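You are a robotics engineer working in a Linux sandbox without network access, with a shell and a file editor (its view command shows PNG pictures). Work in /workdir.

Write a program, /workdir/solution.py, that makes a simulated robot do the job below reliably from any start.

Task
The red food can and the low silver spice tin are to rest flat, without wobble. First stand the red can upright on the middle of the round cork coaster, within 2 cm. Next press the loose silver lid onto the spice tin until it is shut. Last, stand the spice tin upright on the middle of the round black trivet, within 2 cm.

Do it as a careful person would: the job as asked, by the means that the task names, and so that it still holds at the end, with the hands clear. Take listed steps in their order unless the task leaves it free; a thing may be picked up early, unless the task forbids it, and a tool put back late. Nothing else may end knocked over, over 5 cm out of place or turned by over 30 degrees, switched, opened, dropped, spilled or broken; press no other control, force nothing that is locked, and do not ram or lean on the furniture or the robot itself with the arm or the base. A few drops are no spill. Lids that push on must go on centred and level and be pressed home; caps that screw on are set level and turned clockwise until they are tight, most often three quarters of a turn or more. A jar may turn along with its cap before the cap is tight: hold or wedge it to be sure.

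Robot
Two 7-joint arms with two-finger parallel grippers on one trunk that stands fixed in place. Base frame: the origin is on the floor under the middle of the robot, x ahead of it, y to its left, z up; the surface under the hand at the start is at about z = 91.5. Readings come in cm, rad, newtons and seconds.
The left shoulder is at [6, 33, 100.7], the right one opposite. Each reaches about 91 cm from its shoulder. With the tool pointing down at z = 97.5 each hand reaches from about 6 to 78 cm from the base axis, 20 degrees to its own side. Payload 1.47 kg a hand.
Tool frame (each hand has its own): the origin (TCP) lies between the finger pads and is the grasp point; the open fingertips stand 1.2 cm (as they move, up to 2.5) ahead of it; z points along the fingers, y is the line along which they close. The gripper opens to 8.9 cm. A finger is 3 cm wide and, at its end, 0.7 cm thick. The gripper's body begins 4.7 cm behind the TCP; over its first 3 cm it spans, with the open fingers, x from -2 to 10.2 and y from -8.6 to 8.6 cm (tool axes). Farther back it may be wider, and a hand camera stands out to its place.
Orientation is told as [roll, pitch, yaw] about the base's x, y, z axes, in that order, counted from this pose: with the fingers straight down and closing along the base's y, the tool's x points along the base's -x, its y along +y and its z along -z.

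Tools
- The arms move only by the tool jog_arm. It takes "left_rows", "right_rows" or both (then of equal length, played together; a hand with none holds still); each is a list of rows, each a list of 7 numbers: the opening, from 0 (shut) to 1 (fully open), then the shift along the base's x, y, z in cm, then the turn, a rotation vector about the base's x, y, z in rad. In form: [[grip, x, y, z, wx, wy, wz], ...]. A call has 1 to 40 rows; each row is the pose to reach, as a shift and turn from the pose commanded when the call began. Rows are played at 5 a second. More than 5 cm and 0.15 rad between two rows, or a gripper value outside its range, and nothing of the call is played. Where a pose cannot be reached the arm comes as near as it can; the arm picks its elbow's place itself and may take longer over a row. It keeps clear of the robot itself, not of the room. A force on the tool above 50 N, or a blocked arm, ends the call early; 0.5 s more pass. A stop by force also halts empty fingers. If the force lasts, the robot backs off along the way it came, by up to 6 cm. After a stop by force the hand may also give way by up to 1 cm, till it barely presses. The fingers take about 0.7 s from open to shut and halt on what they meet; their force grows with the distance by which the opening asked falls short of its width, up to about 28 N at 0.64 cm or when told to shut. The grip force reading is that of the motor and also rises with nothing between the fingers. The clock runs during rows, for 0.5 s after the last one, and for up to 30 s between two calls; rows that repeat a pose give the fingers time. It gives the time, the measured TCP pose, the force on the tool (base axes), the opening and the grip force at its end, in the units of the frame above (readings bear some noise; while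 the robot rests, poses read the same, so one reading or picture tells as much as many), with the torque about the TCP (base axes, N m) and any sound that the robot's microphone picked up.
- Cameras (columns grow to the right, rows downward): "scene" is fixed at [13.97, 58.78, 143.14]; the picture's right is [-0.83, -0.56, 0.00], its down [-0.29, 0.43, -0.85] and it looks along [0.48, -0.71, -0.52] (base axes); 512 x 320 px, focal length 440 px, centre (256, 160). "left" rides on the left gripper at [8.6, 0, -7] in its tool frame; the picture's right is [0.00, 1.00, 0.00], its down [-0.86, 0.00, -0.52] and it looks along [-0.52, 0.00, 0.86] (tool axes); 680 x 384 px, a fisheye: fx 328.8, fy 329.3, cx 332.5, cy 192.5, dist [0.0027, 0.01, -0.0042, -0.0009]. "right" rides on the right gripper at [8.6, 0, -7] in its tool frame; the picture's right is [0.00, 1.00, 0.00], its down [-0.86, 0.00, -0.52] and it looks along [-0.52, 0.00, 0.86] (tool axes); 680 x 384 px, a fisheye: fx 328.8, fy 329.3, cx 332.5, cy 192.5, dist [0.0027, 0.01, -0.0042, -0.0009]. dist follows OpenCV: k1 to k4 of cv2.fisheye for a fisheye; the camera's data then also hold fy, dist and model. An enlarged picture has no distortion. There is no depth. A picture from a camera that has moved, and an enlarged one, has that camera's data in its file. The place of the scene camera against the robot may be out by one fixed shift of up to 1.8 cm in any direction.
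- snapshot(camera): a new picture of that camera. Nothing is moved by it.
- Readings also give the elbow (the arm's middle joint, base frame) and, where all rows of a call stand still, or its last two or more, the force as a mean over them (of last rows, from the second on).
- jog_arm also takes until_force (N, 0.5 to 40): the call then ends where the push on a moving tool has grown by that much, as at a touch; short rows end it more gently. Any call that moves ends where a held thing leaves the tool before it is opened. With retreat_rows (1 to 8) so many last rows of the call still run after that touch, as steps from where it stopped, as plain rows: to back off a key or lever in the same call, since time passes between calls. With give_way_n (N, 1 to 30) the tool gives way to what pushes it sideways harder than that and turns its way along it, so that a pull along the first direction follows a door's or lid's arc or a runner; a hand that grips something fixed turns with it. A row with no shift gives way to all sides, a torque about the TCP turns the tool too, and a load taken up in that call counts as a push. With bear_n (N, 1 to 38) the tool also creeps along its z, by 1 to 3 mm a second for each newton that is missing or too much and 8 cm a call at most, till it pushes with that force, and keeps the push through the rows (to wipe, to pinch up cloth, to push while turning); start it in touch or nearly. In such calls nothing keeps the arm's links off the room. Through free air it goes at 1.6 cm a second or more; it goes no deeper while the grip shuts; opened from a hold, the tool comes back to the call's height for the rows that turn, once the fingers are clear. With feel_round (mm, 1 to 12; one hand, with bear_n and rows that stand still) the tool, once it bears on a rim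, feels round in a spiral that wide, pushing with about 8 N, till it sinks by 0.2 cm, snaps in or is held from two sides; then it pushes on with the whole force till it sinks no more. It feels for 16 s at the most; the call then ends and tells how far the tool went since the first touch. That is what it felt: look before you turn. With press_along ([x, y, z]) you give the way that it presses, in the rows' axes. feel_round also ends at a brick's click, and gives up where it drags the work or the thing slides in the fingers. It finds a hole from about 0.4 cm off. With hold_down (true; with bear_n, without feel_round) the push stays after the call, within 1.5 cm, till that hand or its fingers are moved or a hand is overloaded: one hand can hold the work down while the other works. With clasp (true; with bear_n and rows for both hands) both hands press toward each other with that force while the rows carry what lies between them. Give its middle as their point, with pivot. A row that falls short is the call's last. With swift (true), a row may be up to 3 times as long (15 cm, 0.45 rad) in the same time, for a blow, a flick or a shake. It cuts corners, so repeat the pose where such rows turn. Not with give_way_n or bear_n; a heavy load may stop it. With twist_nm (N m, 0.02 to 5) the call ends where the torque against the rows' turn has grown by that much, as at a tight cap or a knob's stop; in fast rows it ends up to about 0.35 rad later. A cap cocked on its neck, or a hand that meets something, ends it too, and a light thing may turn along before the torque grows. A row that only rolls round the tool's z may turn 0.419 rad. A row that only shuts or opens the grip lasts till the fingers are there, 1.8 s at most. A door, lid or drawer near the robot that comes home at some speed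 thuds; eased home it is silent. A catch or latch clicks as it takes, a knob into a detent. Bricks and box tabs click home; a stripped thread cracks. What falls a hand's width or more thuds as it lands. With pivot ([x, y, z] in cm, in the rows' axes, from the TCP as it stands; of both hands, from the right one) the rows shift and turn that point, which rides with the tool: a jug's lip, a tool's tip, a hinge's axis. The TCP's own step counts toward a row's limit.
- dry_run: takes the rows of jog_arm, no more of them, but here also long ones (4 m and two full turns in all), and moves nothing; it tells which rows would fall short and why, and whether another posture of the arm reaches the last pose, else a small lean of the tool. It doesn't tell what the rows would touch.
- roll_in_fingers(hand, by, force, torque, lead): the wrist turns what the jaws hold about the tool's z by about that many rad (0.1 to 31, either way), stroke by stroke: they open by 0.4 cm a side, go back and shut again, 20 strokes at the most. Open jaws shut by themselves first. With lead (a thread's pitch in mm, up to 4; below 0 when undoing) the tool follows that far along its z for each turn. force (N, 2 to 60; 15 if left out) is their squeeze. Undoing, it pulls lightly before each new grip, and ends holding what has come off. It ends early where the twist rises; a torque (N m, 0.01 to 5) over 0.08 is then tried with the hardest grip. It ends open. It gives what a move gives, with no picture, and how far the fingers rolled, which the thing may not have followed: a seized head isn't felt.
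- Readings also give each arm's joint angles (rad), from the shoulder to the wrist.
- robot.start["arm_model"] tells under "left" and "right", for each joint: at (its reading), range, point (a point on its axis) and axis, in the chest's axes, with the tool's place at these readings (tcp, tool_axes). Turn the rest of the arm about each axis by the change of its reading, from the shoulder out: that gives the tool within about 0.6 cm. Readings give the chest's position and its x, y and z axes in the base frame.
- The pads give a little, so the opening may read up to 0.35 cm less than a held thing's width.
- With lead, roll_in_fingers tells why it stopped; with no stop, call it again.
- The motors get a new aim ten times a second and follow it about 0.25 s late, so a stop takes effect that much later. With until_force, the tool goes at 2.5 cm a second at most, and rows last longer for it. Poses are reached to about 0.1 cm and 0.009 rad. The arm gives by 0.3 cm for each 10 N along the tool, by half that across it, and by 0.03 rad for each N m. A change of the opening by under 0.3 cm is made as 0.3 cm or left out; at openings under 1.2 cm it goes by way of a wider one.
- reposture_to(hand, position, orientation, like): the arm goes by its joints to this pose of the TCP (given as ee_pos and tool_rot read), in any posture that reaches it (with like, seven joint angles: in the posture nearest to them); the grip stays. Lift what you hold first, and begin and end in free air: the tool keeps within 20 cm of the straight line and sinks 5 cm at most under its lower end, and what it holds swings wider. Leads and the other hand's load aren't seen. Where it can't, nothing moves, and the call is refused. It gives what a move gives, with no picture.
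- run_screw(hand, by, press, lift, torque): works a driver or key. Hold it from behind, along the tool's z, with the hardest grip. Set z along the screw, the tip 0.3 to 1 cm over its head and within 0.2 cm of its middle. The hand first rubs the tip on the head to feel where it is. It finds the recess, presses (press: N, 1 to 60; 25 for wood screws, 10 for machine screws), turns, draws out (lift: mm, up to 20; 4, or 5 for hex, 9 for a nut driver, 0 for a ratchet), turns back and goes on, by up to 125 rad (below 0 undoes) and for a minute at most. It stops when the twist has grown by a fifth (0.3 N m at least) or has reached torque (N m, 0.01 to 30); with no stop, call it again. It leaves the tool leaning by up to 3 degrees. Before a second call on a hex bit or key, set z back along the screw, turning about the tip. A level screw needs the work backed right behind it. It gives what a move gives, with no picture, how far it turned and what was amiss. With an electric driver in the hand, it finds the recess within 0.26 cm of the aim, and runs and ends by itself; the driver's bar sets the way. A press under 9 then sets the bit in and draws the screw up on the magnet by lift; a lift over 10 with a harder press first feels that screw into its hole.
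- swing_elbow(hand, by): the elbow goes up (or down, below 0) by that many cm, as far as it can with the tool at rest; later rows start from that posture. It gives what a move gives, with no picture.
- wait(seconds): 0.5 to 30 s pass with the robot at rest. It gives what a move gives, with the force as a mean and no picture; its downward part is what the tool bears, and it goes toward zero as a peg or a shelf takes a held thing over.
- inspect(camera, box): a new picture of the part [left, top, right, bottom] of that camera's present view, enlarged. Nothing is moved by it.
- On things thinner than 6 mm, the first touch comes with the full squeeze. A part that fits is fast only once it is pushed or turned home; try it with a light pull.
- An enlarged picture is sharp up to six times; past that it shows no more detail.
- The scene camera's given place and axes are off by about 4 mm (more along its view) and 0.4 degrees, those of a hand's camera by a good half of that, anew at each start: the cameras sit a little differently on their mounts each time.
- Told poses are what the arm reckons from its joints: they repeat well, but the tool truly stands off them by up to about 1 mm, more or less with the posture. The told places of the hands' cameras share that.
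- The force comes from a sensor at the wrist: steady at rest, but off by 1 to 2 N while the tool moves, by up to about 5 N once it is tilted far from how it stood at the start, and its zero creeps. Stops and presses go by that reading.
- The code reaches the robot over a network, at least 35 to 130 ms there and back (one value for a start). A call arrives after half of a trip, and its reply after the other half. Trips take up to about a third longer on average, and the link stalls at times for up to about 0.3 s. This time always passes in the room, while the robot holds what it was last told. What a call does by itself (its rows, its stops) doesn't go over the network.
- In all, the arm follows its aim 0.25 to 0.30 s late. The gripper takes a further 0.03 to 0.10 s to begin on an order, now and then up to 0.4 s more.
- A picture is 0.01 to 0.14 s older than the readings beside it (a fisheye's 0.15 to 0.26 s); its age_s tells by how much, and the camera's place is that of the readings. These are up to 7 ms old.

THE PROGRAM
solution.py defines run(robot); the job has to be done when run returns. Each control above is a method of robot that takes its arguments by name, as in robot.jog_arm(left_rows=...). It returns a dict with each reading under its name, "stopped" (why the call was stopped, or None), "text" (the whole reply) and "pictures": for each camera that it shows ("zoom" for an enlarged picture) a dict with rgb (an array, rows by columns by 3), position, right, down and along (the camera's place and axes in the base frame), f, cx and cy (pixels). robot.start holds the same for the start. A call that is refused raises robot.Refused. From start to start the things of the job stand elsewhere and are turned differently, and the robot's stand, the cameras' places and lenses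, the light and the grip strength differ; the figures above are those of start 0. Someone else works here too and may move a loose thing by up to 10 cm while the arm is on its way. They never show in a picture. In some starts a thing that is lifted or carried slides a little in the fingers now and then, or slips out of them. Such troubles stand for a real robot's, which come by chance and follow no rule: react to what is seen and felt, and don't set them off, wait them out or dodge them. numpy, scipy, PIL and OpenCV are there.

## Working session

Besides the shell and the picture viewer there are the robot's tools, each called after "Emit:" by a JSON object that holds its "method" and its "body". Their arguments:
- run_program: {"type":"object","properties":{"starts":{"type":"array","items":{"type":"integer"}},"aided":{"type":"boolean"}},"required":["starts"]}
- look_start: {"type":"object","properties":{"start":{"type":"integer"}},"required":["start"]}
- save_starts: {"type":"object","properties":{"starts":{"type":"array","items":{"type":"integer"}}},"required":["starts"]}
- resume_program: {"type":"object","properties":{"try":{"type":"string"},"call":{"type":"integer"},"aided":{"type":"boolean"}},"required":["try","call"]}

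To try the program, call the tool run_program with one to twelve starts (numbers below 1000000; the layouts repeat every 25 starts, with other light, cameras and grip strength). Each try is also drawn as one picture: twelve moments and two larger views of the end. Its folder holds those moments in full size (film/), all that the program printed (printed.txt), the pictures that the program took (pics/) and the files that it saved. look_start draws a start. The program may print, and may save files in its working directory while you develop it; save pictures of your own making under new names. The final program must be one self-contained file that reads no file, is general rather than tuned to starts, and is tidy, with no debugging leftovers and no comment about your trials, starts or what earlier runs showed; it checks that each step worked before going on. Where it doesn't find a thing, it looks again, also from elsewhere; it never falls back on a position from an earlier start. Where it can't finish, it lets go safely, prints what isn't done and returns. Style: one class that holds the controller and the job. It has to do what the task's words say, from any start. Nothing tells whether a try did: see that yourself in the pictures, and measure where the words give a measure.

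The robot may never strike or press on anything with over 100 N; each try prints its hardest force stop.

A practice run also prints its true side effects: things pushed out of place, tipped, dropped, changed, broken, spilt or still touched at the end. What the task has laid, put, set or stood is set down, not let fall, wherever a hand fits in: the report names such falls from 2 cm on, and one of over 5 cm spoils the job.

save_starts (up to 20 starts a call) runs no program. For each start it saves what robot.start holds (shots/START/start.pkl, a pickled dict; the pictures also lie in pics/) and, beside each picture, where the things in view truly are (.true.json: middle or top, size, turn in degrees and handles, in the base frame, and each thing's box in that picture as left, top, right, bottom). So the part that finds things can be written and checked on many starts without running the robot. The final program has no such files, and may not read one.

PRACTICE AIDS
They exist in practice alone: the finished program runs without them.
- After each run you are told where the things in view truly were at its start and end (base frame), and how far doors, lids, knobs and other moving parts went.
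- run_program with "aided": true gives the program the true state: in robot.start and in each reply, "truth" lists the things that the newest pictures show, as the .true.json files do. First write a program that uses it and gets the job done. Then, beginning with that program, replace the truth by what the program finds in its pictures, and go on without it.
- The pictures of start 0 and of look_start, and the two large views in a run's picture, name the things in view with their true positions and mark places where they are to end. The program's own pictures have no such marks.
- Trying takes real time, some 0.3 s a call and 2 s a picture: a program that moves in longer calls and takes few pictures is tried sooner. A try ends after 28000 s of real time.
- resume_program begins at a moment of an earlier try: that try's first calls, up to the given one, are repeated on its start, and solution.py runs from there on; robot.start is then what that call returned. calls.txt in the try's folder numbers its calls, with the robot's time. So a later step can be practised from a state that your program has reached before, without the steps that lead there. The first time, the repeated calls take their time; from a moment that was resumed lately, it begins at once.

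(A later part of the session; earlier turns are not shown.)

View /workdir/v/m_scene_0.png

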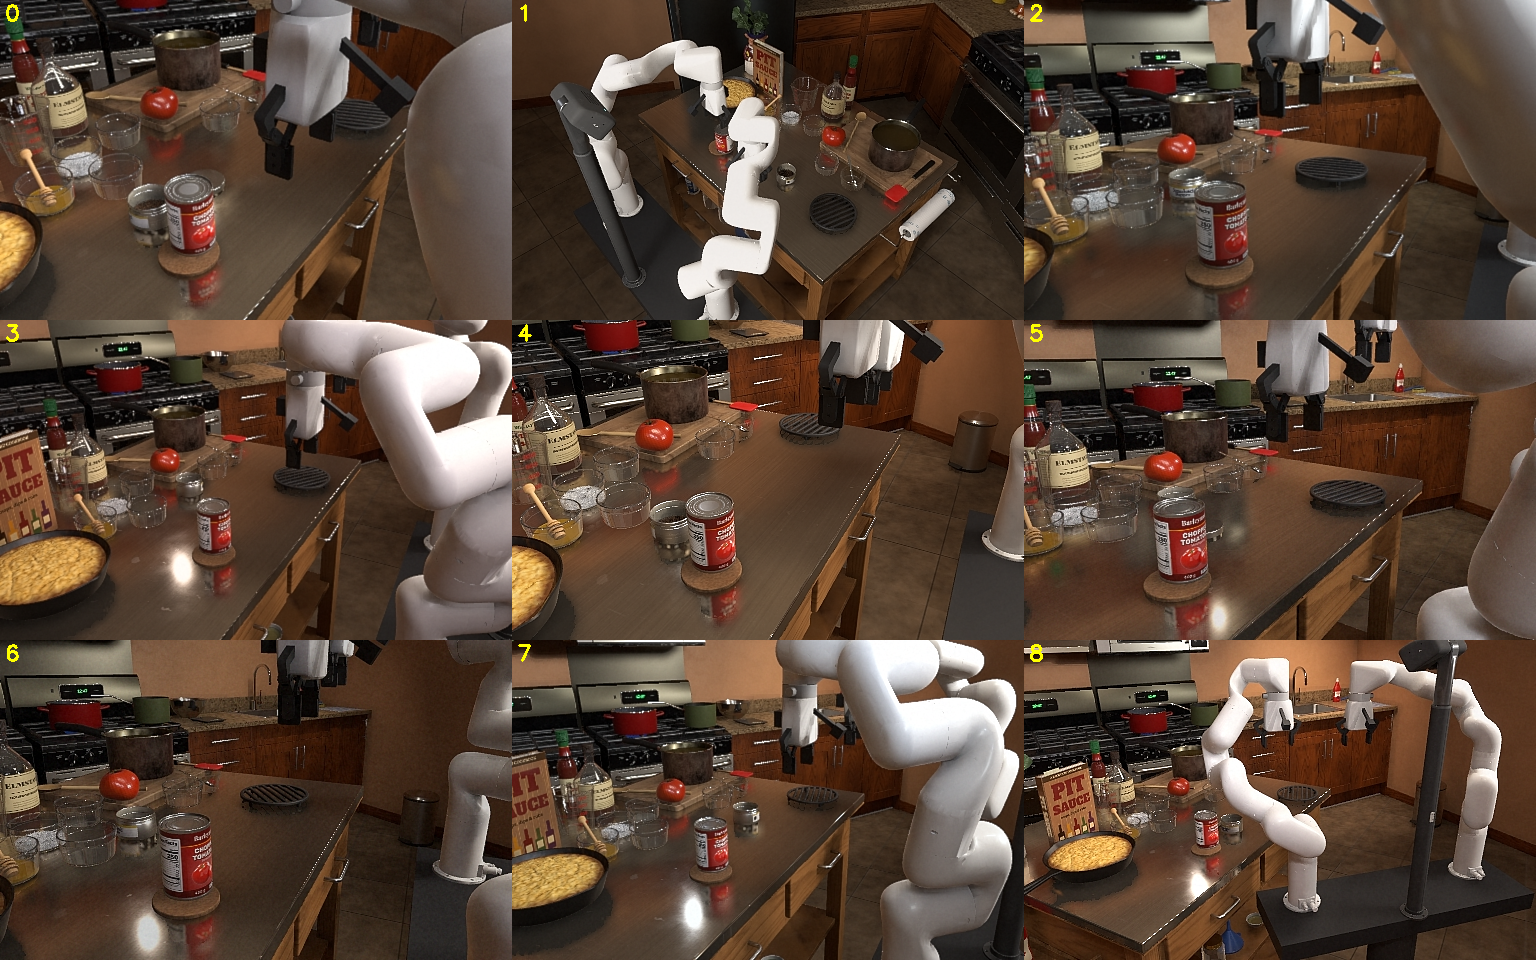

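View /workdir/v/m_right_0.png

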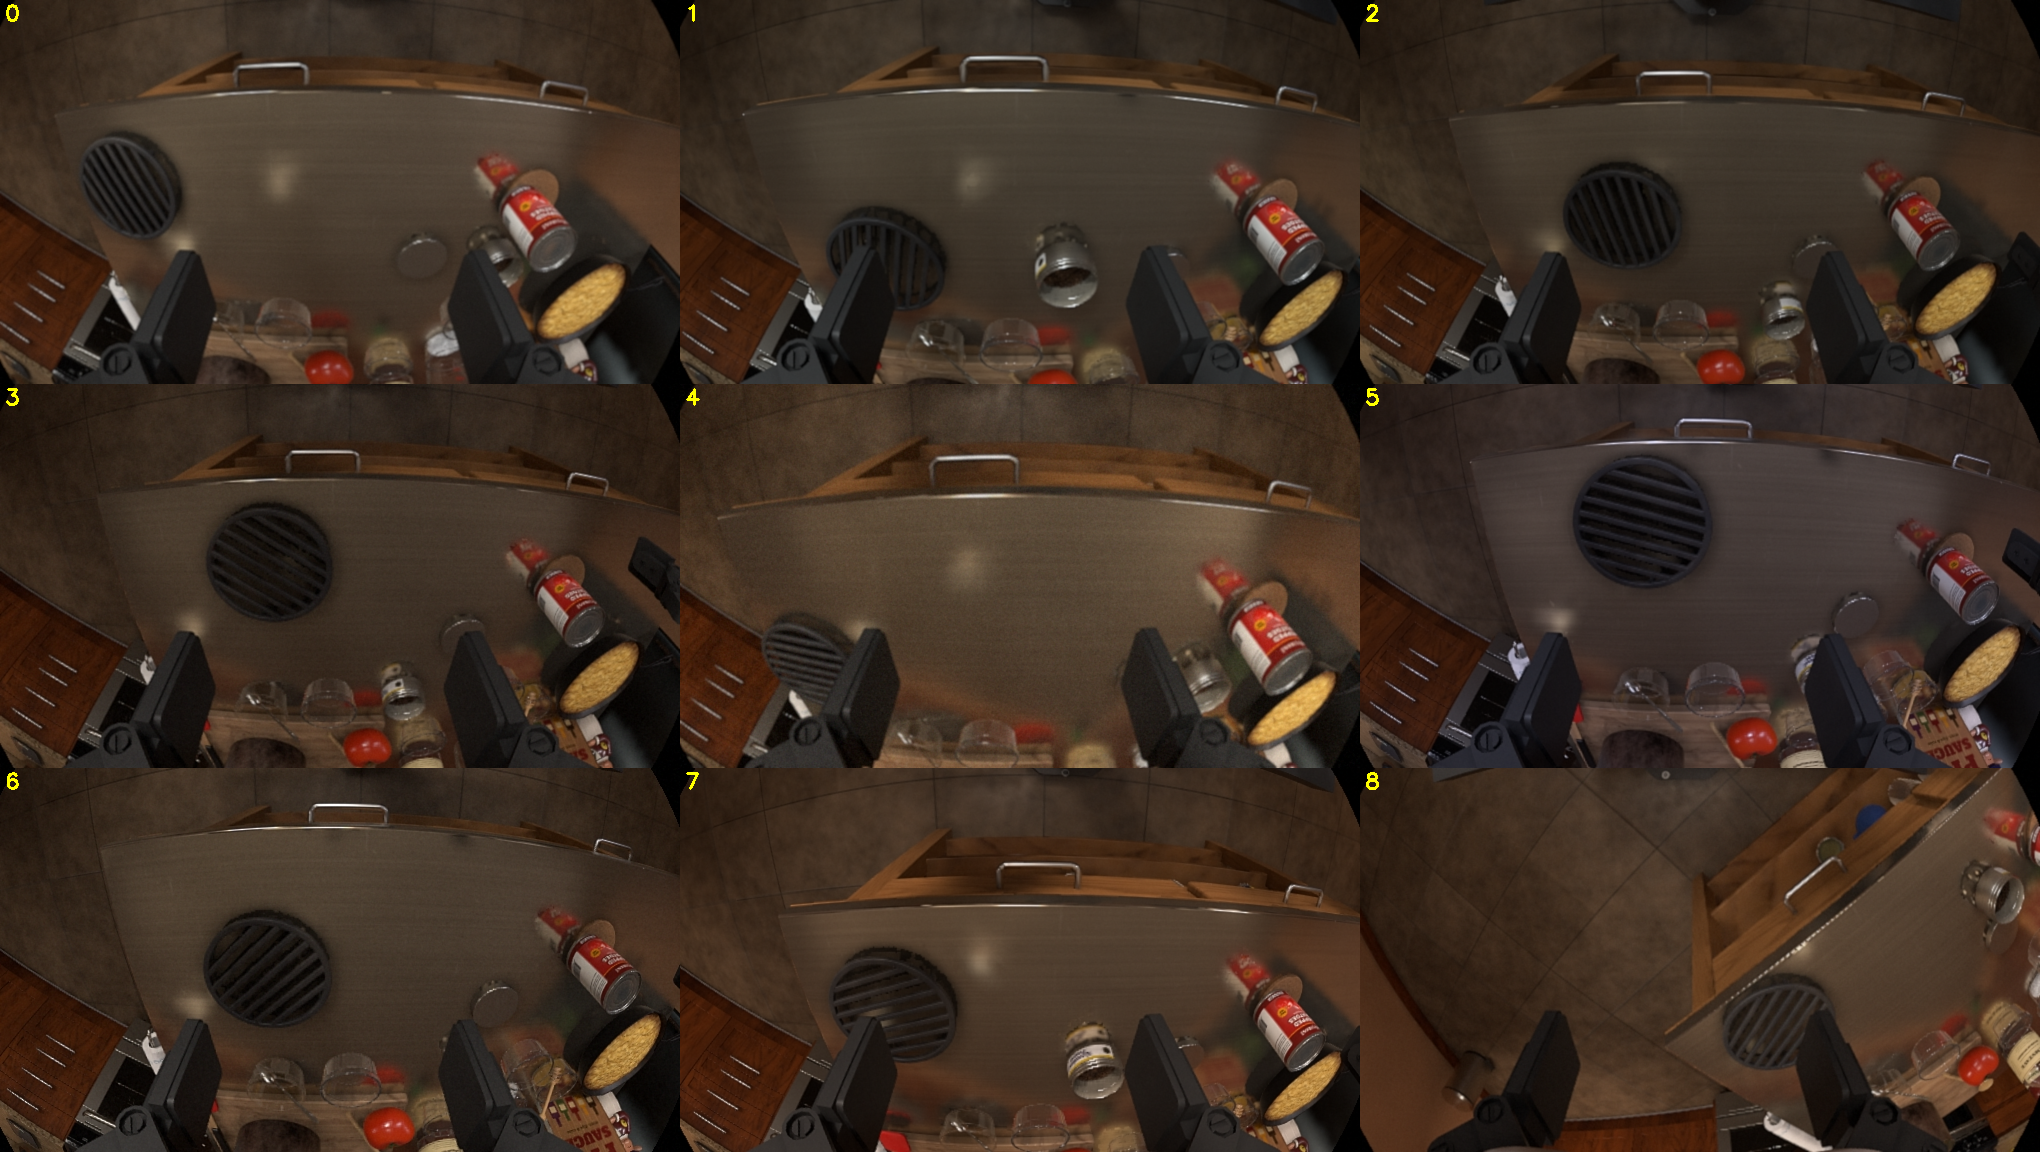

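View /workdir/v/m_left_1.png

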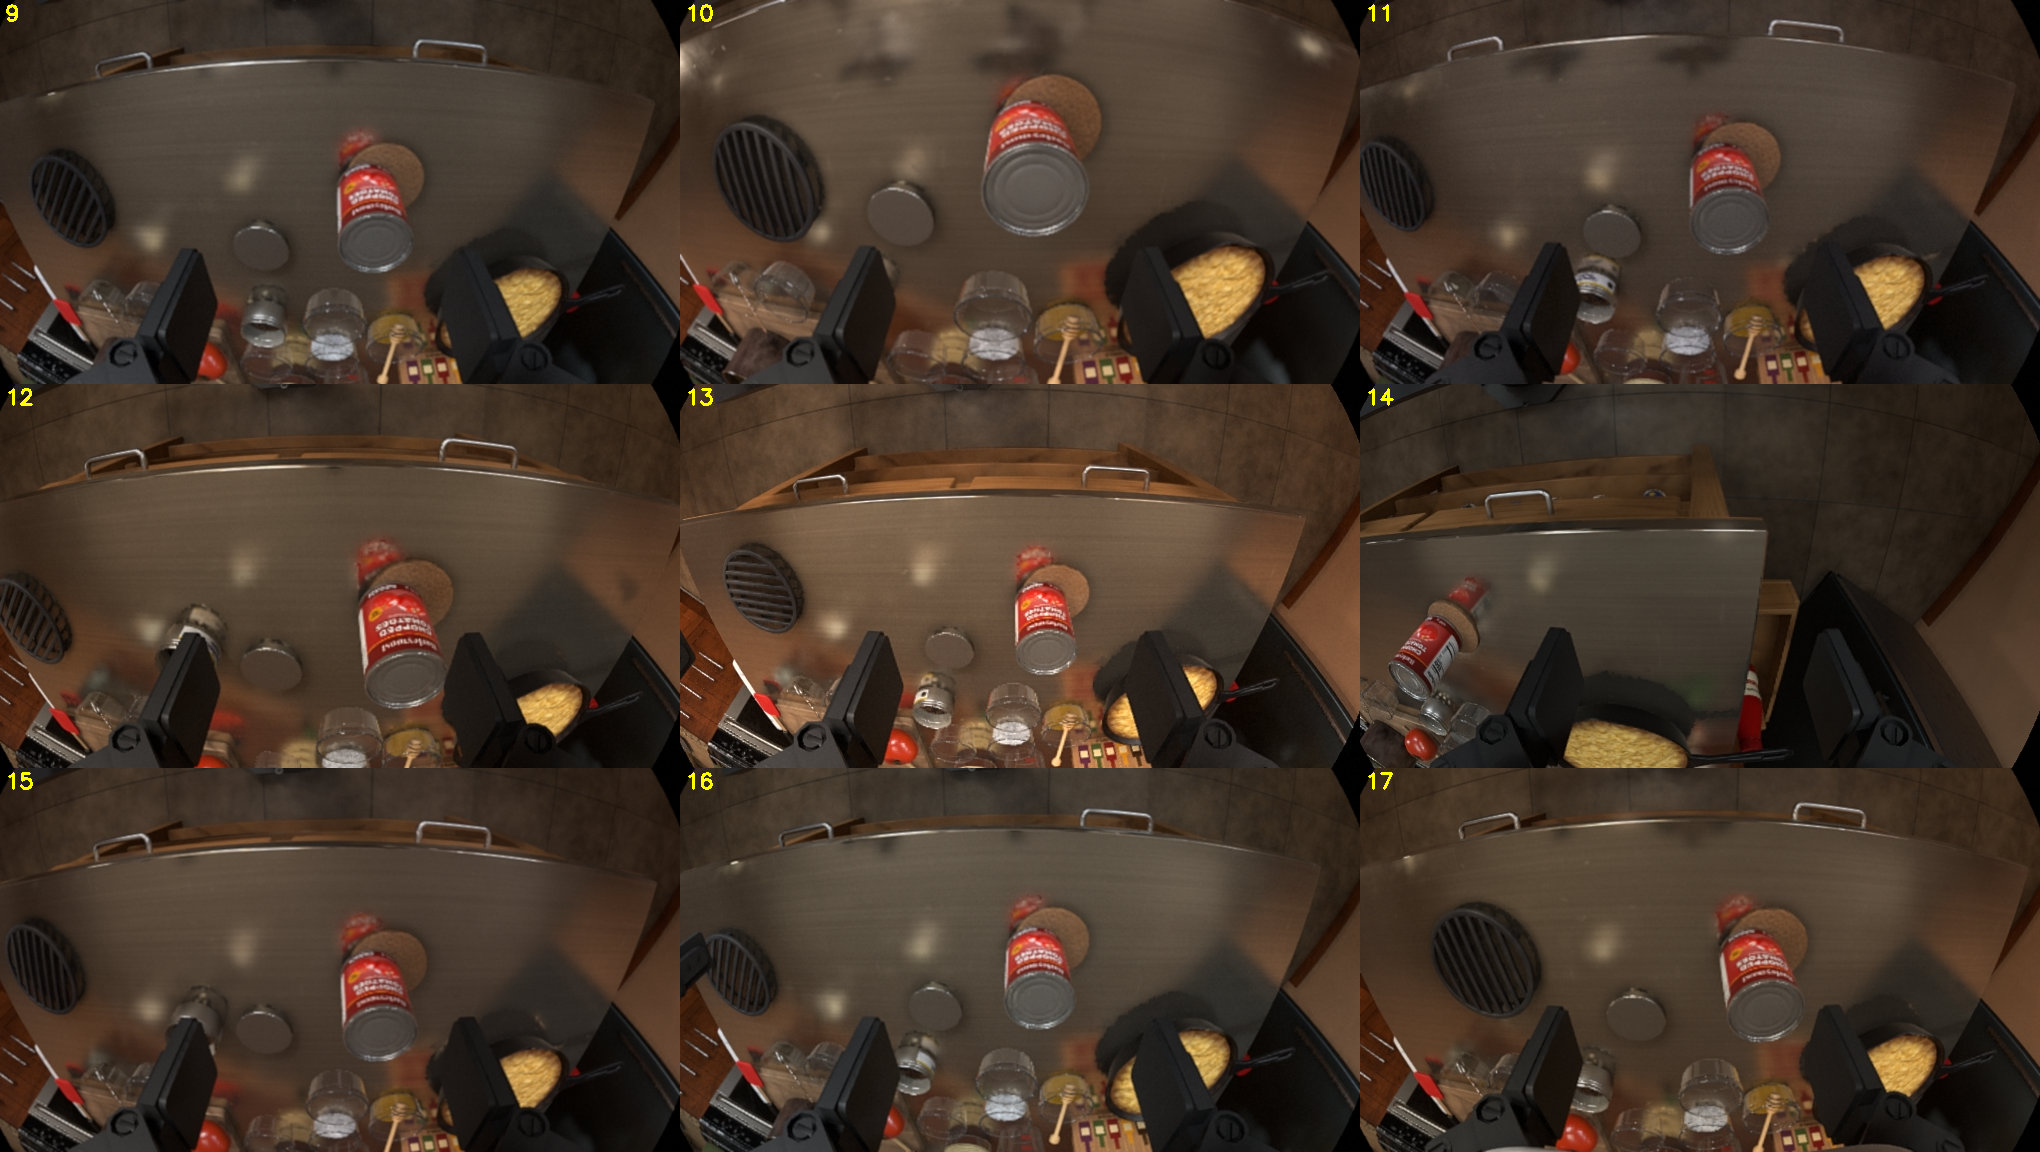

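Emit:
{"method": "look_start", "body": {"start": 8}}

```text
time: 0.0
left_ee_pos: [31.93, 33.48, 122.86]
left_tool_rot: [-0.004, 0.002, -0.004]
left_wrist_force: [0.0, 0.0, 0.0]
left_wrist_torque: [0.0, 0.0, 0.0]
left_width: 8.87
left_gripper_force: 0.1
left_joint angles: [1.681, -0.998, -0.539, 1.688, -0.602, 2.279, -2.201]
left_elbow: [11.09, 54.81, 120.4]
right_ee_pos: [31.88, 2.98, 121.2]
right_tool_rot: [0.0, 0.0, 0.001]
right_wrist_force: [0.0, 0.0, 0.0]
right_wrist_torque: [0.0, 0.0, 0.0]
right_width: 8.87
right_gripper_force: 0.1
right_joint angles: [0.885, 0.005, 0.063, 1.318, -0.002, 1.819, -2.196]
right_elbow: [9.2, -28.59, 130.01]
chest position: [-0.0, 0.0, 100.7]
chest axes: [[1.0, 0.0004, 0.0], [-0.0004, 1.0, 0.0], [0.0, 0.0, 1.0]]
pictures: runs/003_start8/pics/000_scene.png, runs/003_start8/pics/000_right.png, runs/003_start8/pics/000_left.png
```

```bash
cd /workdir; mkdir -p dev; cat > dev/lib0.py <<'E'
import numpy as np, cv2, pickle, time
from scipy.spatial.transform import Rotation as Rot
R0=np.diag([-1.,1,-1])
def toolR(yaw,tilt=0.,heading=0.):
    """yaw about vertical, then lean the fingers toward `heading` by tilt"""
    ax=np.array([np.sin(heading),-np.cos(heading),0.])
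    return Rot.from_rotvec(ax*tilt).as_matrix()@Rot.from_euler('z',yaw).as_matrix()@R0
class B:
    def __init__(s,robot):
        s.r=robot; s.last=robot.start; s.grip={'left':1.,'right':1.}; s.truth={}; s.note(robot.start); s.n=0
    def note(s,r):
        if 'left_ee_pos' in r: s.last=r
        t=r.get('truth')
        if t:
            if isinstance(t,dict): t=t.get('things',t)
            for x in t: s.truth[x['name']]=x
        return r
    def pose(s,h):
        return np.array(s.last[h+'_ee_pos'],float), Rot.from_euler('xyz',s.last[h+'_tool_rot']).as_matrix()@R0
    def move(s,h,p,R=None,grip=None,step=3.,astep=0.14,show=False,hold=1,**kw):
        p0,Q=s.pose(h)
        if R is None: R=Q
        if grip is not None: s.grip[h]=grip
        d=np.array(p,float)-p0; w=Rot.from_matrix(R@Q.T).as_rotvec()
        n=max(1,int(np.ceil(max(np.linalg.norm(d)/step,np.linalg.norm(w)/astep))))
        n=min(n,40-hold)
        rows=[[s.grip[h],*(d*k/n),*(w*k/n)] for k in range(1,n+1)]
        rows+=[rows[-1]]*hold
        t=time.time()
        r=s.note(s.r.jog_arm(**{h+'_rows':[[float(v) for v in x] for x in rows]},**kw))
        if show: print(r['text'])
        print(h,'to',np.round(p,2),'->',r[h+'_ee_pos'],r[h+'_tool_rot'],'F',r[h+'_wrist_force'],'T',r[h+'_wrist_torque'],'w',r[h+'_width'],r[h+'_gripper_force'],r['stopped'],'t',r['time'],list(r.get('pictures',{})),round(time.time()-t,1))
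        return r
    def save(s,name,pic,**extra):
        pickle.dump(dict(pic=pic,truth=dict(s.truth),read={k:v for k,v in s.last.items() if k not in('pictures','truth')},**extra),open(f'{name}.pkl','wb'))
def project(pic,P):
    d=np.asarray(P,float)-pic['position']
    x,y,z=d@pic['right'],d@pic['down'],d@pic['along']
    if pic.get('model')=='fisheye':
        r=np.hypot(x,y)+1e-9; th=np.arctan2(r,z); k=pic['dist']; t2=th*th
        s=th*(1+t2*(k[0]+t2*(k[1]+t2*(k[2]+t2*k[3]))))/r
    else: s=1/z
    return np.stack([pic['cx']+pic['f']*x*s,pic['cy']+pic.get('fy',pic['f'])*y*s],-1)
E
cat dev/lib0.py > solution.py; cat >> solution.py <<'E'
def run(robot):
    b=B(robot)
    print(robot.start.keys(), type(robot.start['truth']), robot.start['truth'])
    def zoom(h,name,half):
        t=time.time()
        r=robot.snapshot(camera=h); print(r.keys(), r['text'], time.time()-t)
        pic=r['pictures'][h]
        uv=project(pic,b.truth[name]['centre'])
        t=time.time()
        r=robot.inspect(camera=h,box=[int(uv[0]-half),int(uv[1]-half),int(uv[0]+half),int(uv[1]+half)])
        z=r['pictures']['zoom']
        print(r['text'],{k:(v if k!='rgb' else v.shape) for k,v in z.items()},time.time()-t)
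    lid=np.array(b.truth['spice tin lid']['centre']); tin=np.array(b.truth['spice tin']['centre'])
    b.move('left',[30,35,120])
    b.move('right',[lid[0]-3,lid[1],112],toolR(0),show=True)
    zoom('right','spice tin lid',90)
    b.move('right',[lid[0]-10,lid[1],103],toolR(0))
    zoom('right','spice tin lid',100)
    b.move('right',[lid[0]-10,lid[1],115],toolR(0))
    print(robot.dry_run(right_rows=[[1,0,0,0,0,0,3.0]]))
    print(robot.dry_run(right_rows=[[1,0,0,0,0,0,-3.0]]))
    print(robot.dry_run(right_rows=[[1,10,0,0,0,0,0],[1,20,0,0,0,0,0],[1,30,0,0,0,0,0]]))
    b.move('left',[tin[0]-4,tin[1],112],toolR(0)) if False else None
    b.move('right',[40,-25,118],toolR(0))
    b.move('left',[tin[0]-4,tin[1],113],toolR(0))
    zoom('left','spice tin',90)
    b.move('left',[50,tin[1],113],toolR(0))
    zoom('left','can of tomatoes',130)
    b.move('right',[48,-43,112],toolR(0))
    zoom('right','trivet',150)
E
```

```text
(no output)
```

Emit:
{"method": "run_program", "body": {"starts": [0], "aided": true}}

```text
start 0: the program ran to its end; ended at 19 s after 21 calls; force stops 0; side effects: none; picture: runs/004_start0/film.png
truly, at the start (base frame, cm): can of tomatoes middle [54.0, 17.7, 97.8], turned -90.0 degrees; cork coaster middle [53.0, 20.0, 91.9], turned -90.0 degrees; spice tin middle [65.0, 16.4, 93.8], turned 138.0 degrees; trivet middle [51.3, -42.9, 92.4], turned -160.0 degrees; spice tin lid middle [64.0, 3.0, 92.1], turned -90.0 degrees
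truly, at the end (base frame, cm): can of tomatoes middle [54.0, 17.7, 97.8], turned -90.0 degrees; cork coaster middle [53.0, 20.0, 91.9], turned -90.0 degrees; spice tin middle [65.0, 16.4, 93.8], turned 138.0 degrees; trivet middle [51.3, -42.9, 92.4], turned -160.0 degrees; spice tin lid middle [64.0, 3.0, 92.1], turned -90.0 degrees; empty ramekin middle [77.1, 13.7, 94.1], turned -90.0 degrees; mustard ramekin middle [79.4, -32.7, 94.1], turned -90.0 degrees; teaspoon middle [80.9, -30.7, 95.5], turned 56.0 degrees; utensil drawer middle [59.3, 30.7, 78.4], slid to 0.0 (shut 0.0, open 36.0); honey ramekin middle [84.2, 24.5, 94.1], turned -90.0 degrees; honey dipper middle [87.2, 24.0, 96.2], turned -92.0 degrees; linen drawer middle [59.3, -20.8, 78.4], slid to 0.0 (shut 0.0, open 36.0); empty ramekin middle [78.0, -20.0, 94.1], turned -90.0 degrees; cornbread middle [78.7, 44.2, 94.1]; salt ramekin middle [89.8, 13.3, 94.1], turned -90.0 degrees
truly, parts that move: linen drawer slides from 0 (shut) to 360 (open) mm: 0 at the start, 0 to 0 on the way, 0 at the end; utensil drawer slides from 0 (shut) to 360 (open) mm: 0 at the start, 0 to 0 on the way, 0 at the end; cookbook cover turns from 0 (shut) to 175 (open) degrees: 0 at the start, 0 to 0 on the way, 0 at the end
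'size': [10.2, 10.2, 5.2], 'yaw': -90.0, 'tilt': 0, 'foot_top_z': [91.5, 96.7]}, {'name': 'honey dipper', 'centre': [87.2, 24.0, 96.2], 'size': [2.6, 2.6, 12.5], 'yaw': -92.0, 'tilt': 58, 'foot_top_z': [91.5, 101.0]}, {'name': 'empty ramekin', 'centre': [91.8, 0.4, 94.1], 'size': [10.2, 10.2, 5.2], 'yaw': -90.0, 'tilt': 0, 'foot_top_z': [91.5, 96.7]}, {'name': 'linen drawer', 'centre': [59.3, -20.8, 78.4], 'handles': [[36.6, -20.8, 80.3]], 'moves': 'slides', 'axis': [-1.0, 0.0, 0.0], 'now': 0.0, 'shut_open': [0.0, 36.0]}, {'name': 'tomato', 'centre': [90.9, -12.1, 97.0], 'corners': [[95.1, -14.7, 97.6], [93.1, -7.8, 96.6], [86.7, -9.4, 96.6], [89.0, -16.5, 97.0]], 'top_z': 100.6}], 'pictures': {}}
right to [ 40 -25 118] -> [39.95, -24.99, 117.94] [0.0, 0.0, 0.0] F [0.0, 0.0, -0.1] T [-0.01, 0.02, 0.0] w 8.87 0.0 None t 11.4 [] 3.8
left to [ 61.   16.4 113. ] -> [61.02, 16.39, 112.97] [0.002, 0.002, 0.0] F [0.2, -0.1, 0.2] T [0.02, 0.03, 0.0] w 8.87 0.0 None t 14.8 [] 4.4
dict_keys(['stopped', 'text', 'taken', 'truth', 'pictures']) taken 1.0883736610412598
3.51 times; it has an f, cx and cy of its own {'position': array([ 52.47,  16.41, 120.13]), 'right': array([8.0e-04, 1.0e+00, 1.1e-03]), 'down': array([ 0.856 , -0.0013,  0.517 ]), 'along': array([ 5.17e-01,  5.00e-04, -8.56e-01]), 'f': 1153.0, 'cx': 341.9, 'cy': 470.5, 'age_s': 0.212, 'rgb': (680, 680, 3)} 1.1463871002197266
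left to [ 50.   16.4 113. ] -> [49.97, 16.38, 113.04] [0.0, 0.0, 0.0] F [0.5, 0.0, 0.0] T [0.02, 0.06, 0.0] w 8.87 0.0 None t 16.7 [] 2.1
dict_keys(['stopped', 'text', 'taken', 'truth', 'pictures']) taken 1.202131986618042
2.31 times; it has an f, cx and cy of its own {'position': array([ 41.4 ,  16.38, 120.18]), 'right': array([8.0e-04, 1.0e+00, 1.3e-03]), 'down': array([ 0.8557, -0.0014,  0.5173]), 'along': array([ 5.173e-01,  8.000e-04, -8.557e-01]), 'f': 758.0, 'cx': 291.8, 'cy': 370.7, 'age_s': 0.233, 'rgb': (680, 680, 3)} 1.0022015571594238
right to [ 48 -43 112] -> [48.0, -42.99, 111.97] [-0.002, 0.0, 0.0] F [0.0, 0.3, 0.0] T [-0.04, 0.0, 0.0] w 8.87 0.1 None t 19.2 [] 3.0
dict_keys(['stopped', 'text', 'taken', 'truth', 'pictures']) taken 1.09255051612854
1.85 times; it has an f, cx and cy of its own {'position': array([ 39.2 , -43.04, 119.09]), 'right': array([ 1.e-04,  1.e+00, -1.e-03]), 'down': array([8.562e-01, 5.000e-04, 5.166e-01]), 'along': array([ 0.5166, -0.001 , -0.8562]), 'f': 609.5, 'cx': 335.9, 'cy': 439.9, 'age_s': 0.186, 'rgb': (680, 680, 3)} 0.9849104881286621
```

```bash
cd /workdir; ls runs/004_start0 runs/004_start0/pics; cut -c1-420 runs/004_start0/printed.txt | head -50; cat runs/004_start0/calls.txt | head -30
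```

```text
runs/004_start0:
calls.txt
film
film.png
pics
printed.txt
solution.py

runs/004_start0/pics:
000_left.json
000_left.png
000_right.json
000_right.png
000_scene.json
000_scene.png
003_right.json
003_right.png
004_zoom.json
004_zoom.png
007_right.json
007_right.png
008_zoom.json
008_zoom.png
016_left.json
016_left.png
017_zoom.json
017_zoom.png
020_left.json
020_left.png
021_zoom.json
021_zoom.png
023_right.json
023_right.png
024_zoom.json
024_zoom.png
dict_keys(['stopped', 'text', 'time', 'left_ee_pos', 'left_tool_rot', 'left_wrist_force', 'left_wrist_torque', 'left_width', 'left_gripper_force', 'left_joint angles', 'left_elbow', 'right_ee_pos', 'right_tool_rot', 'right_wrist_force', 'right_wrist_torque', 'right_width', 'right_gripper_force', 'right_joint angles', 'right_elbow', 'chest position', 'chest axes', 'truth', 'pictures', 'arm_model']) <class 'list'> [{'n
left to [ 30  35 120] -> [29.96, 34.98, 120.02] [0.0, 0.0, 0.0] F [0.1, -0.1, 0.3] T [0.01, 0.01, 0.0] w 8.87 0.0 None t 2.0 [] 2.4
time: 4.4
left_ee_pos: [30.01, 34.97, 119.99]
left_tool_rot: [0.0, 0.0, 0.0]
left_wrist_force: [-0.2, -0.1, 0.1]
left_wrist_torque: [0.02, -0.03, 0.0]
left_width: 8.87
left_gripper_force: 0.2
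left_joint angles: [0.935, -0.827, -0.44, 1.902, -0.351, 1.993, -2.663]
left_elbow: [-3.09, 49.11, 124.0]
right_ee_pos: [56.23, 0.1, 113.97]
right_tool_rot: [0.0, 0.002, 0.0]
right_wrist_force: [0.5, 0.2, -1.0]
right_wrist_torque: [-0.03, 0.04, 0.0]
right_width: 8.87
right_gripper_force: 0.0
right_joint angles: [0.623, 0.754, -0.154, 0.429, 0.113, 1.963, -2.587]
right_elbow: [25.8, -19.7, 118.49]
right hand out of reach, approached as far as the arm can: row 9 (row 9: the arm is stretched; short by 3.1 cm and 0.0 rad)
right joints allow a turn about the tool's z of: [5.76, -0.524]
chest position: [0.04, -0.0, 100.72]
chest axes: [[1.0, 0.0, -0.0002], [0.0, 1.0, -0.0001], [0.0002, 0.0001, 1.0]]
right to [ 61.   3. 112.] -> [56.23, 0.1, 113.97] [0.0, 0.002, 0.0] F [0.5, 0.2, -1.0] T [-0.03, 0.04, 0.0] w 8.87 0.0 None t 4.4 [] 2.8
dict_keys(['stopped', 'text', 'taken', 'truth', 'pictures']) taken 1.9466333389282227
3.52 times; it has an f, cx and cy of its own {'position': array([ 4.7350e+01, -2.0000e-02,  1.2138e+02]), 'right': array([6.0e-04, 1.0e+00, 2.7e-03]), 'down': array([ 0.8545, -0.0019,  0.5195]), 'along': array([ 0.5195,  0.002 , -0.8545]), 'f': 1158.3, 'cx': 227.6, 'cy': 377.6, 'age_s': 0.191, 'rgb': (680, 680, 3)} 0.8652248382568359
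right to [ 54.   3. 103.] -> [53.92, 2.94, 103.27] [0.002, -0.004, -0.002] F [0.0, 0.0, 0.1] T [-0.01, 0.0, 0.0] w 8.87 0.0 None t 6.3 [] 1.9
dict_keys(['stopped', 'text', 'taken', 'truth', 'pictures']) taken 1.0871946811676025
2.94 times; it has an f, cx and cy of its own {'position': array([ 45.14,   2.9 , 110.33]), 'right': array([0.0012, 1.    , 0.0019]), 'down': array([ 0.8544, -0.002 ,  0.5196]), 'along': array([ 0.5196,  0.001 , -0.8544]), 'f': 966.9, 'cx': 338.2, 'cy': 53.2, 'age_s': 0.202, 'rgb': (680, 680, 3)} 0.8502941131591797
right to [ 54.   3. 115.] -> [54.01, 2.89, 114.48] [0.002, -0.002, -0.002] F [0.1, -0.2, -0.1] T [0.04, 0.01, 0.0] w 8.87 0.0 None t 8.0 [] 1.8
{'stopped': None, 'text': 'right hand would fall short: row 1 (row 1: joint 7 at its end (1 is at the shoulder); short by 0.2 cm and 2.147 rad; another posture of the arm reaches the last pose)', 'right hand would fall short': 'row 1 (row 1: joint 7 at its end (1 is at the shoulder); short by 0.2 cm and 2.147 rad; another posture of the arm reaches the last pose)', 'truth': [{'name': 'can of tomatoes', 'centre': [54.
{'stopped': None, 'text': 'every row is in reach', 'every row is in reach': '', 'truth': [{'name': 'can of tomatoes', 'centre': [54.0, 17.7, 97.8], 'size': [7.5, 7.5, 11.0], 'yaw': -90.0, 'tilt': 0, 'foot_top_z': [92.3, 103.3]}, {'name': 'cork coaster', 'centre': [53.0, 20.0, 91.9], 'size': [10.0, 10.0, 0.8], 'yaw': -90.0, 'tilt': 0, 'foot_top_z': [91.5, 92.3]}, {'name': 'spice tin', 'centre': [65.0, 16.4, 93.8], 'si
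{'stopped': None, 'text': 'right hand would fall short: row 1, 2, 3 (row 1: the arm is stretched; short by 9.9 cm and 0.0 rad; no clear posture reaches the last pose from here)', 'right hand would fall short': 'row 1, 2, 3 (row 1: the arm is stretched; short by 9.9 cm and 0.0 rad; no clear posture reaches the last pose from here)', 'truth': [{'name': 'can of tomatoes', 'centre': [54.0, 17.7, 97.8], 'size': [7.5, 7.5,
right to [ 40 -25 118] -> [39.95, -24.99, 117.94] [0.0, 0.0, 0.0] F [0.0, 0.0, -0.1] T [-0.01, 0.02, 0.0] w 8.87 0.0 None t 11.4 [] 3.8
left to [ 61.   16.4 113. ] -> [61.02, 16.39, 112.97] [0.002, 0.002, 0.0] F [0.2, -0.1, 0.2] T [0.02, 0.03, 0.0] w 8.87 0.0 None t 14.8 [] 4.4
dict_keys(['stopped', 'text', 'taken', 'truth', 'pictures']) taken 1.0883736610412598
3.51 times; it has an f, cx and cy of its own {'position': array([ 52.47,  16.41, 120.13]), 'right': array([8.0e-04, 1.0e+00, 1.1e-03]), 'down': array([ 0.856 , -0.0013,  0.517 ]), 'along': array([ 5.17e-01,  5.00e-04, -8.56e-01]), 'f': 1153.0, 'cx': 341.9, 'cy': 470.5, 'age_s': 0.212, 'rgb': (680, 680, 3)} 1.1463871002197266
left to [ 50.   16.4 113. ] -> [49.97, 16.38, 113.04] [0.0, 0.0, 0.0] F [0.5, 0.0, 0.0] T [0.02, 0.06, 0.0] w 8.87 0.0 None t 16.7 [] 2.1
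dict_keys(['stopped', 'text', 'taken', 'truth', 'pictures']) taken 1.202131986618042
2.31 times; it has an f, cx and cy of its own {'position': array([ 41.4 ,  16.38, 120.18]), 'right': array([8.0e-04, 1.0e+00, 1.3e-03]), 'down': array([ 0.8557, -0.0014,  0.5173]), 'along': array([ 5.173e-01,  8.000e-04, -8.557e-01]), 'f': 758.0, 'cx': 291.8, 'cy': 370.7, 'age_s': 0.233, 'rgb': (680, 680, 3)} 1.0022015571594238
right to [ 48 -43 112] -> [48.0, -42.99, 111.97] [-0.002, 0.0, 0.0] F [0.0, 0.3, 0.0] T [-0.04, 0.0, 0.0] w 8.87 0.1 None t 19.2 [] 3.0
dict_keys(['stopped', 'text', 'taken', 'truth', 'pictures']) taken 1.09255051612854
1.85 times; it has an f, cx and cy of its own {'position': array([ 39.2 , -43.04, 119.09]), 'right': array([ 1.e-04,  1.e+00, -1.e-03]), 'down': array([8.562e-01, 5.000e-04, 5.166e-01]), 'along': array([ 0.5166, -0.001 , -0.8562]), 'f': 609.5, 'cx': 335.9, 'cy': 439.9, 'age_s': 0.186, 'rgb': (680, 680, 3)} 0.9849104881286621
1 2.0 s jog_arm
2 4.4 s jog_arm
3 4.5 s snapshot
4 4.6 s inspect
5 6.3 s jog_arm
6 6.3 s snapshot
7 6.4 s inspect
8 8.0 s jog_arm
9 8.1 s dry_run
10 8.2 s dry_run
11 8.3 s dry_run
12 11.4 s jog_arm
13 14.8 s jog_arm
14 14.9 s snapshot
15 15.1 s inspect
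16 16.7 s jog_arm
17 16.8 s snapshot
18 16.8 s inspect
19 19.2 s jog_arm
20 19.3 s snapshot
21 19.4 s inspect
```

```bash
cd /workdir; python3 -c "
import cv2,numpy as np
p='runs/004_start0/pics/'
a=[cv2.imread(p+n+'_zoom.png') for n in ['004','008','017','021']]
cv2.imwrite('v/a.png',np.vstack([np.hstack(a[:2]),np.hstack(a[2:])]))
"
```

```text
(no output)
```

View /workdir/v/a.png

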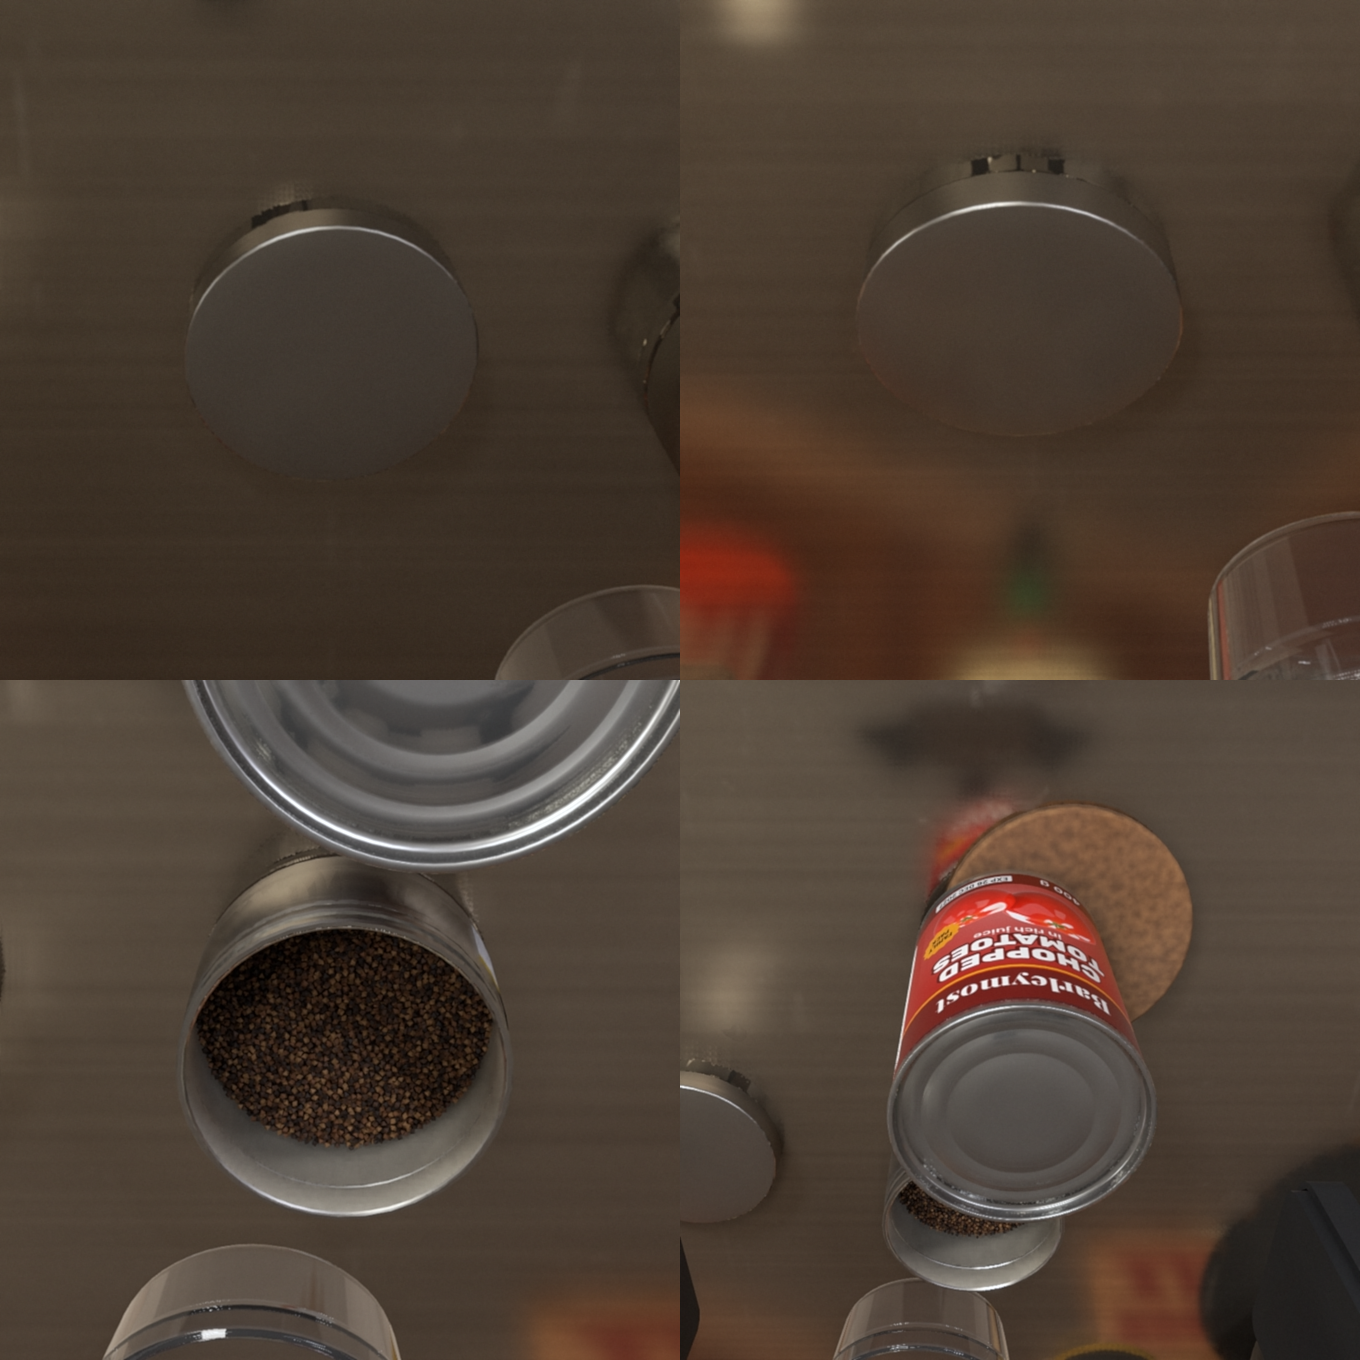

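```bash
cd /workdir; cat > dev/lib1.py <<'E'
import numpy as np, cv2, pickle, time
from scipy.spatial.transform import Rotation as Rot
R0=np.diag([-1.,1,-1])
SH={'left':np.array([6,33,100.7]),'right':np.array([6,-33,100.7])}
SG={'left':1,'right':-1}
def toolR(yaw,lean=0.):
    return Rot.from_euler('xyz',[0,lean,yaw]).as_matrix()@R0
def heading(h,p): return np.arctan2(p[1]-SH[h][1],p[0]-SH[h][0])
class B:
    def __init__(s,robot):
        s.r=robot; s.last=robot.start; s.grip={'left':1.,'right':1.}; s.truth={}; s.yaw={'left':0.,'right':0.}; s.lean={'left':0.,'right':0.}; s.note(robot.start); s.n=0
    def note(s,r):
        if 'left_ee_pos' in r: s.last=r
        for x in r.get('truth') or []: s.truth[x['name']]=x
        return r
    def pose(s,h):
        return np.array(s.last[h+'_ee_pos'],float), Rot.from_euler('xyz',s.last[h+'_tool_rot']).as_matrix()@R0
    def rep(s,h,r,tag=''):
        extra=[l for l in r['text'].split('\n') if not l.startswith(('left_','right_','chest','time'))]
        print(tag,h[0],r[h+'_ee_pos'],r[h+'_tool_rot'],'F',r[h+'_wrist_force'],'T',r[h+'_wrist_torque'],'w',r[h+'_width'],r[h+'_gripper_force'],r['stopped'],'t',r['time'],extra)
    def move(s,h,p,yaw=None,lean=None,grip=None,step=3.,astep=0.14,hold=1,tag='',**kw):
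        y0,l0=s.yaw[h],s.lean[h]
        yaw=y0 if yaw is None else yaw; lean=l0 if lean is None else lean
        if grip is not None: s.grip[h]=grip
        p0,Q=s.pose(h); p=np.array(p,float)
        n=max(1,int(np.ceil(max(np.linalg.norm(p-p0)/step,np.hypot(yaw-y0,lean-l0)/astep))))
        ks=list(range(1,n+1))
        while ks:
            m=20 if abs(yaw-y0)>2.5 else 38
            part,ks=ks[:m],ks[m:]
            pb,Q=s.pose(h)
            rows=[[s.grip[h],*(p0+(p-p0)*k/n-pb),*Rot.from_matrix(toolR(y0+(yaw-y0)*k/n,l0+(lean-l0)*k/n)@Q.T).as_rotvec()] for k in part]
            if not ks: rows+=[rows[-1]]*hold
            r=s.note(s.r.jog_arm(**{h+'_rows':[[float(v) for v in x] for x in rows]},**kw))
            if r['stopped']: break
        s.yaw[h],s.lean[h]=yaw,lean
        s.rep(h,r,tag)
        return r
    def still(s,h,n=1,grip=None,tag='',**kw):
        if grip is not None: s.grip[h]=grip
        r=s.note(s.r.jog_arm(**{h+'_rows':[[s.grip[h],0,0,0,0,0,0]]*n},**kw)); s.rep(h,r,tag); return r
    def snap(s,h,tag=None):
        r=s.note(s.r.snapshot(camera=h)); pic=r['pictures'][h]
        if tag: s.save(tag,pic,h)
        return pic
    def zoom(s,h,box,tag=None):
        r=s.note(s.r.inspect(camera=h,box=[int(v) for v in box])); pic=r['pictures']['zoom']
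        if tag: s.save(tag,pic,h)
        return pic
    def save(s,name,pic,h):
        s.n+=1
        pickle.dump(dict(pic=pic,hand=h,truth=dict(s.truth),read={k:v for k,v in s.last.items() if k not in('pictures','truth','arm_model')}),open(f'p{s.n:03d}_{name}.pkl','wb'))
    def c(s,n): return np.array(s.truth[n]['centre'],float)
    def show(s,*ns):
        for n in ns: t=s.truth[n]; print('   ',n,t['centre'],t.get('tilt'),t.get('foot_top_z'),{k:v for k,v in t.items() if k not in('name','centre','tilt','foot_top_z','size','yaw')})
def project(pic,P):
    d=np.asarray(P,float)-pic['position']
    x,y,z=d@pic['right'],d@pic['down'],d@pic['along']
    if pic.get('model')=='fisheye':
        r=np.hypot(x,y)+1e-9; th=np.arctan2(r,z); k=pic['dist']; t2=th*th
        s=th*(1+t2*(k[0]+t2*(k[1]+t2*(k[2]+t2*k[3]))))/r
    else: s=1/z
    return np.stack([pic['cx']+pic['f']*x*s,pic['cy']+pic.get('fy',pic['f'])*y*s],-1)
LID,TIN,CAN,COA,TRI='spice tin lid','spice tin','can of tomatoes','cork coaster','trivet'
E
cat dev/lib1.py > solution.py; cat >> solution.py <<'E'
def run(robot):
    b=B(robot); h='left'
    b.move('right',[28,-38,122])
    lid=b.c(LID); tin=b.c(TIN)
    b.move(h,[45,10,118],yaw=0)
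    b.move(h,[lid[0],lid[1],108],yaw=np.pi/2)
    b.move(h,[lid[0],lid[1],101]); b.snap(h,'hover'); b.show(LID,TIN)
    lid=b.c(LID)
    b.move(h,[lid[0],lid[1],94.8])
    b.snap(h,'low')
    b.move(h,[lid[0],lid[1],92.2],step=0.3,until_force=4,tag='touch')
    p,_=b.pose(h); b.show(LID)
    b.move(h,p+[0,0,0.45])
    b.still(h,1,grip=0,tag='close')
    b.still(h,3,tag='close')
    b.snap(h,'held'); b.show(LID)
    p,_=b.pose(h); z0=p[2]
    b.move(h,p+[0,0,6.5],step=1.5); b.snap(h,'lift'); b.show(LID)
    tin=b.c(TIN)
    b.move(h,[tin[0],tin[1],p[2]+6.5],step=1.5); b.snap(h,'over'); b.show(LID,TIN)
    b.move(h,[tin[0],tin[1],z0+5],step=1); 
    b.move(h,[tin[0],tin[1],z0+3.0],step=0.2,until_force=3,tag='touch tin'); b.snap(h,'ontin'); b.show(LID,TIN)
    for f in (5,10,20,30):
        b.still(h,8,bear_n=f,tag=f'bear{f}'); b.snap(h,'bear'); b.show(LID,TIN)
    b.still(h,1,grip=1,tag='open')
    p,_=b.pose(h)
    b.move(h,p+[0,0,5]); b.snap(h,'after'); b.show(LID,TIN)
    b.still(h,1,grip=0,tag='shut')
    b.move(h,[p[0],p[1],97],step=0.3,until_force=4,tag='touch lid')
    b.still(h,12,bear_n=38,tag='press'); b.snap(h,'press'); b.show(LID,TIN)
    b.move(h,p+[0,0,6]); b.still(h,1,grip=1); b.snap(h,'end'); b.show(LID,TIN)
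E
```

```text
(no output)
```

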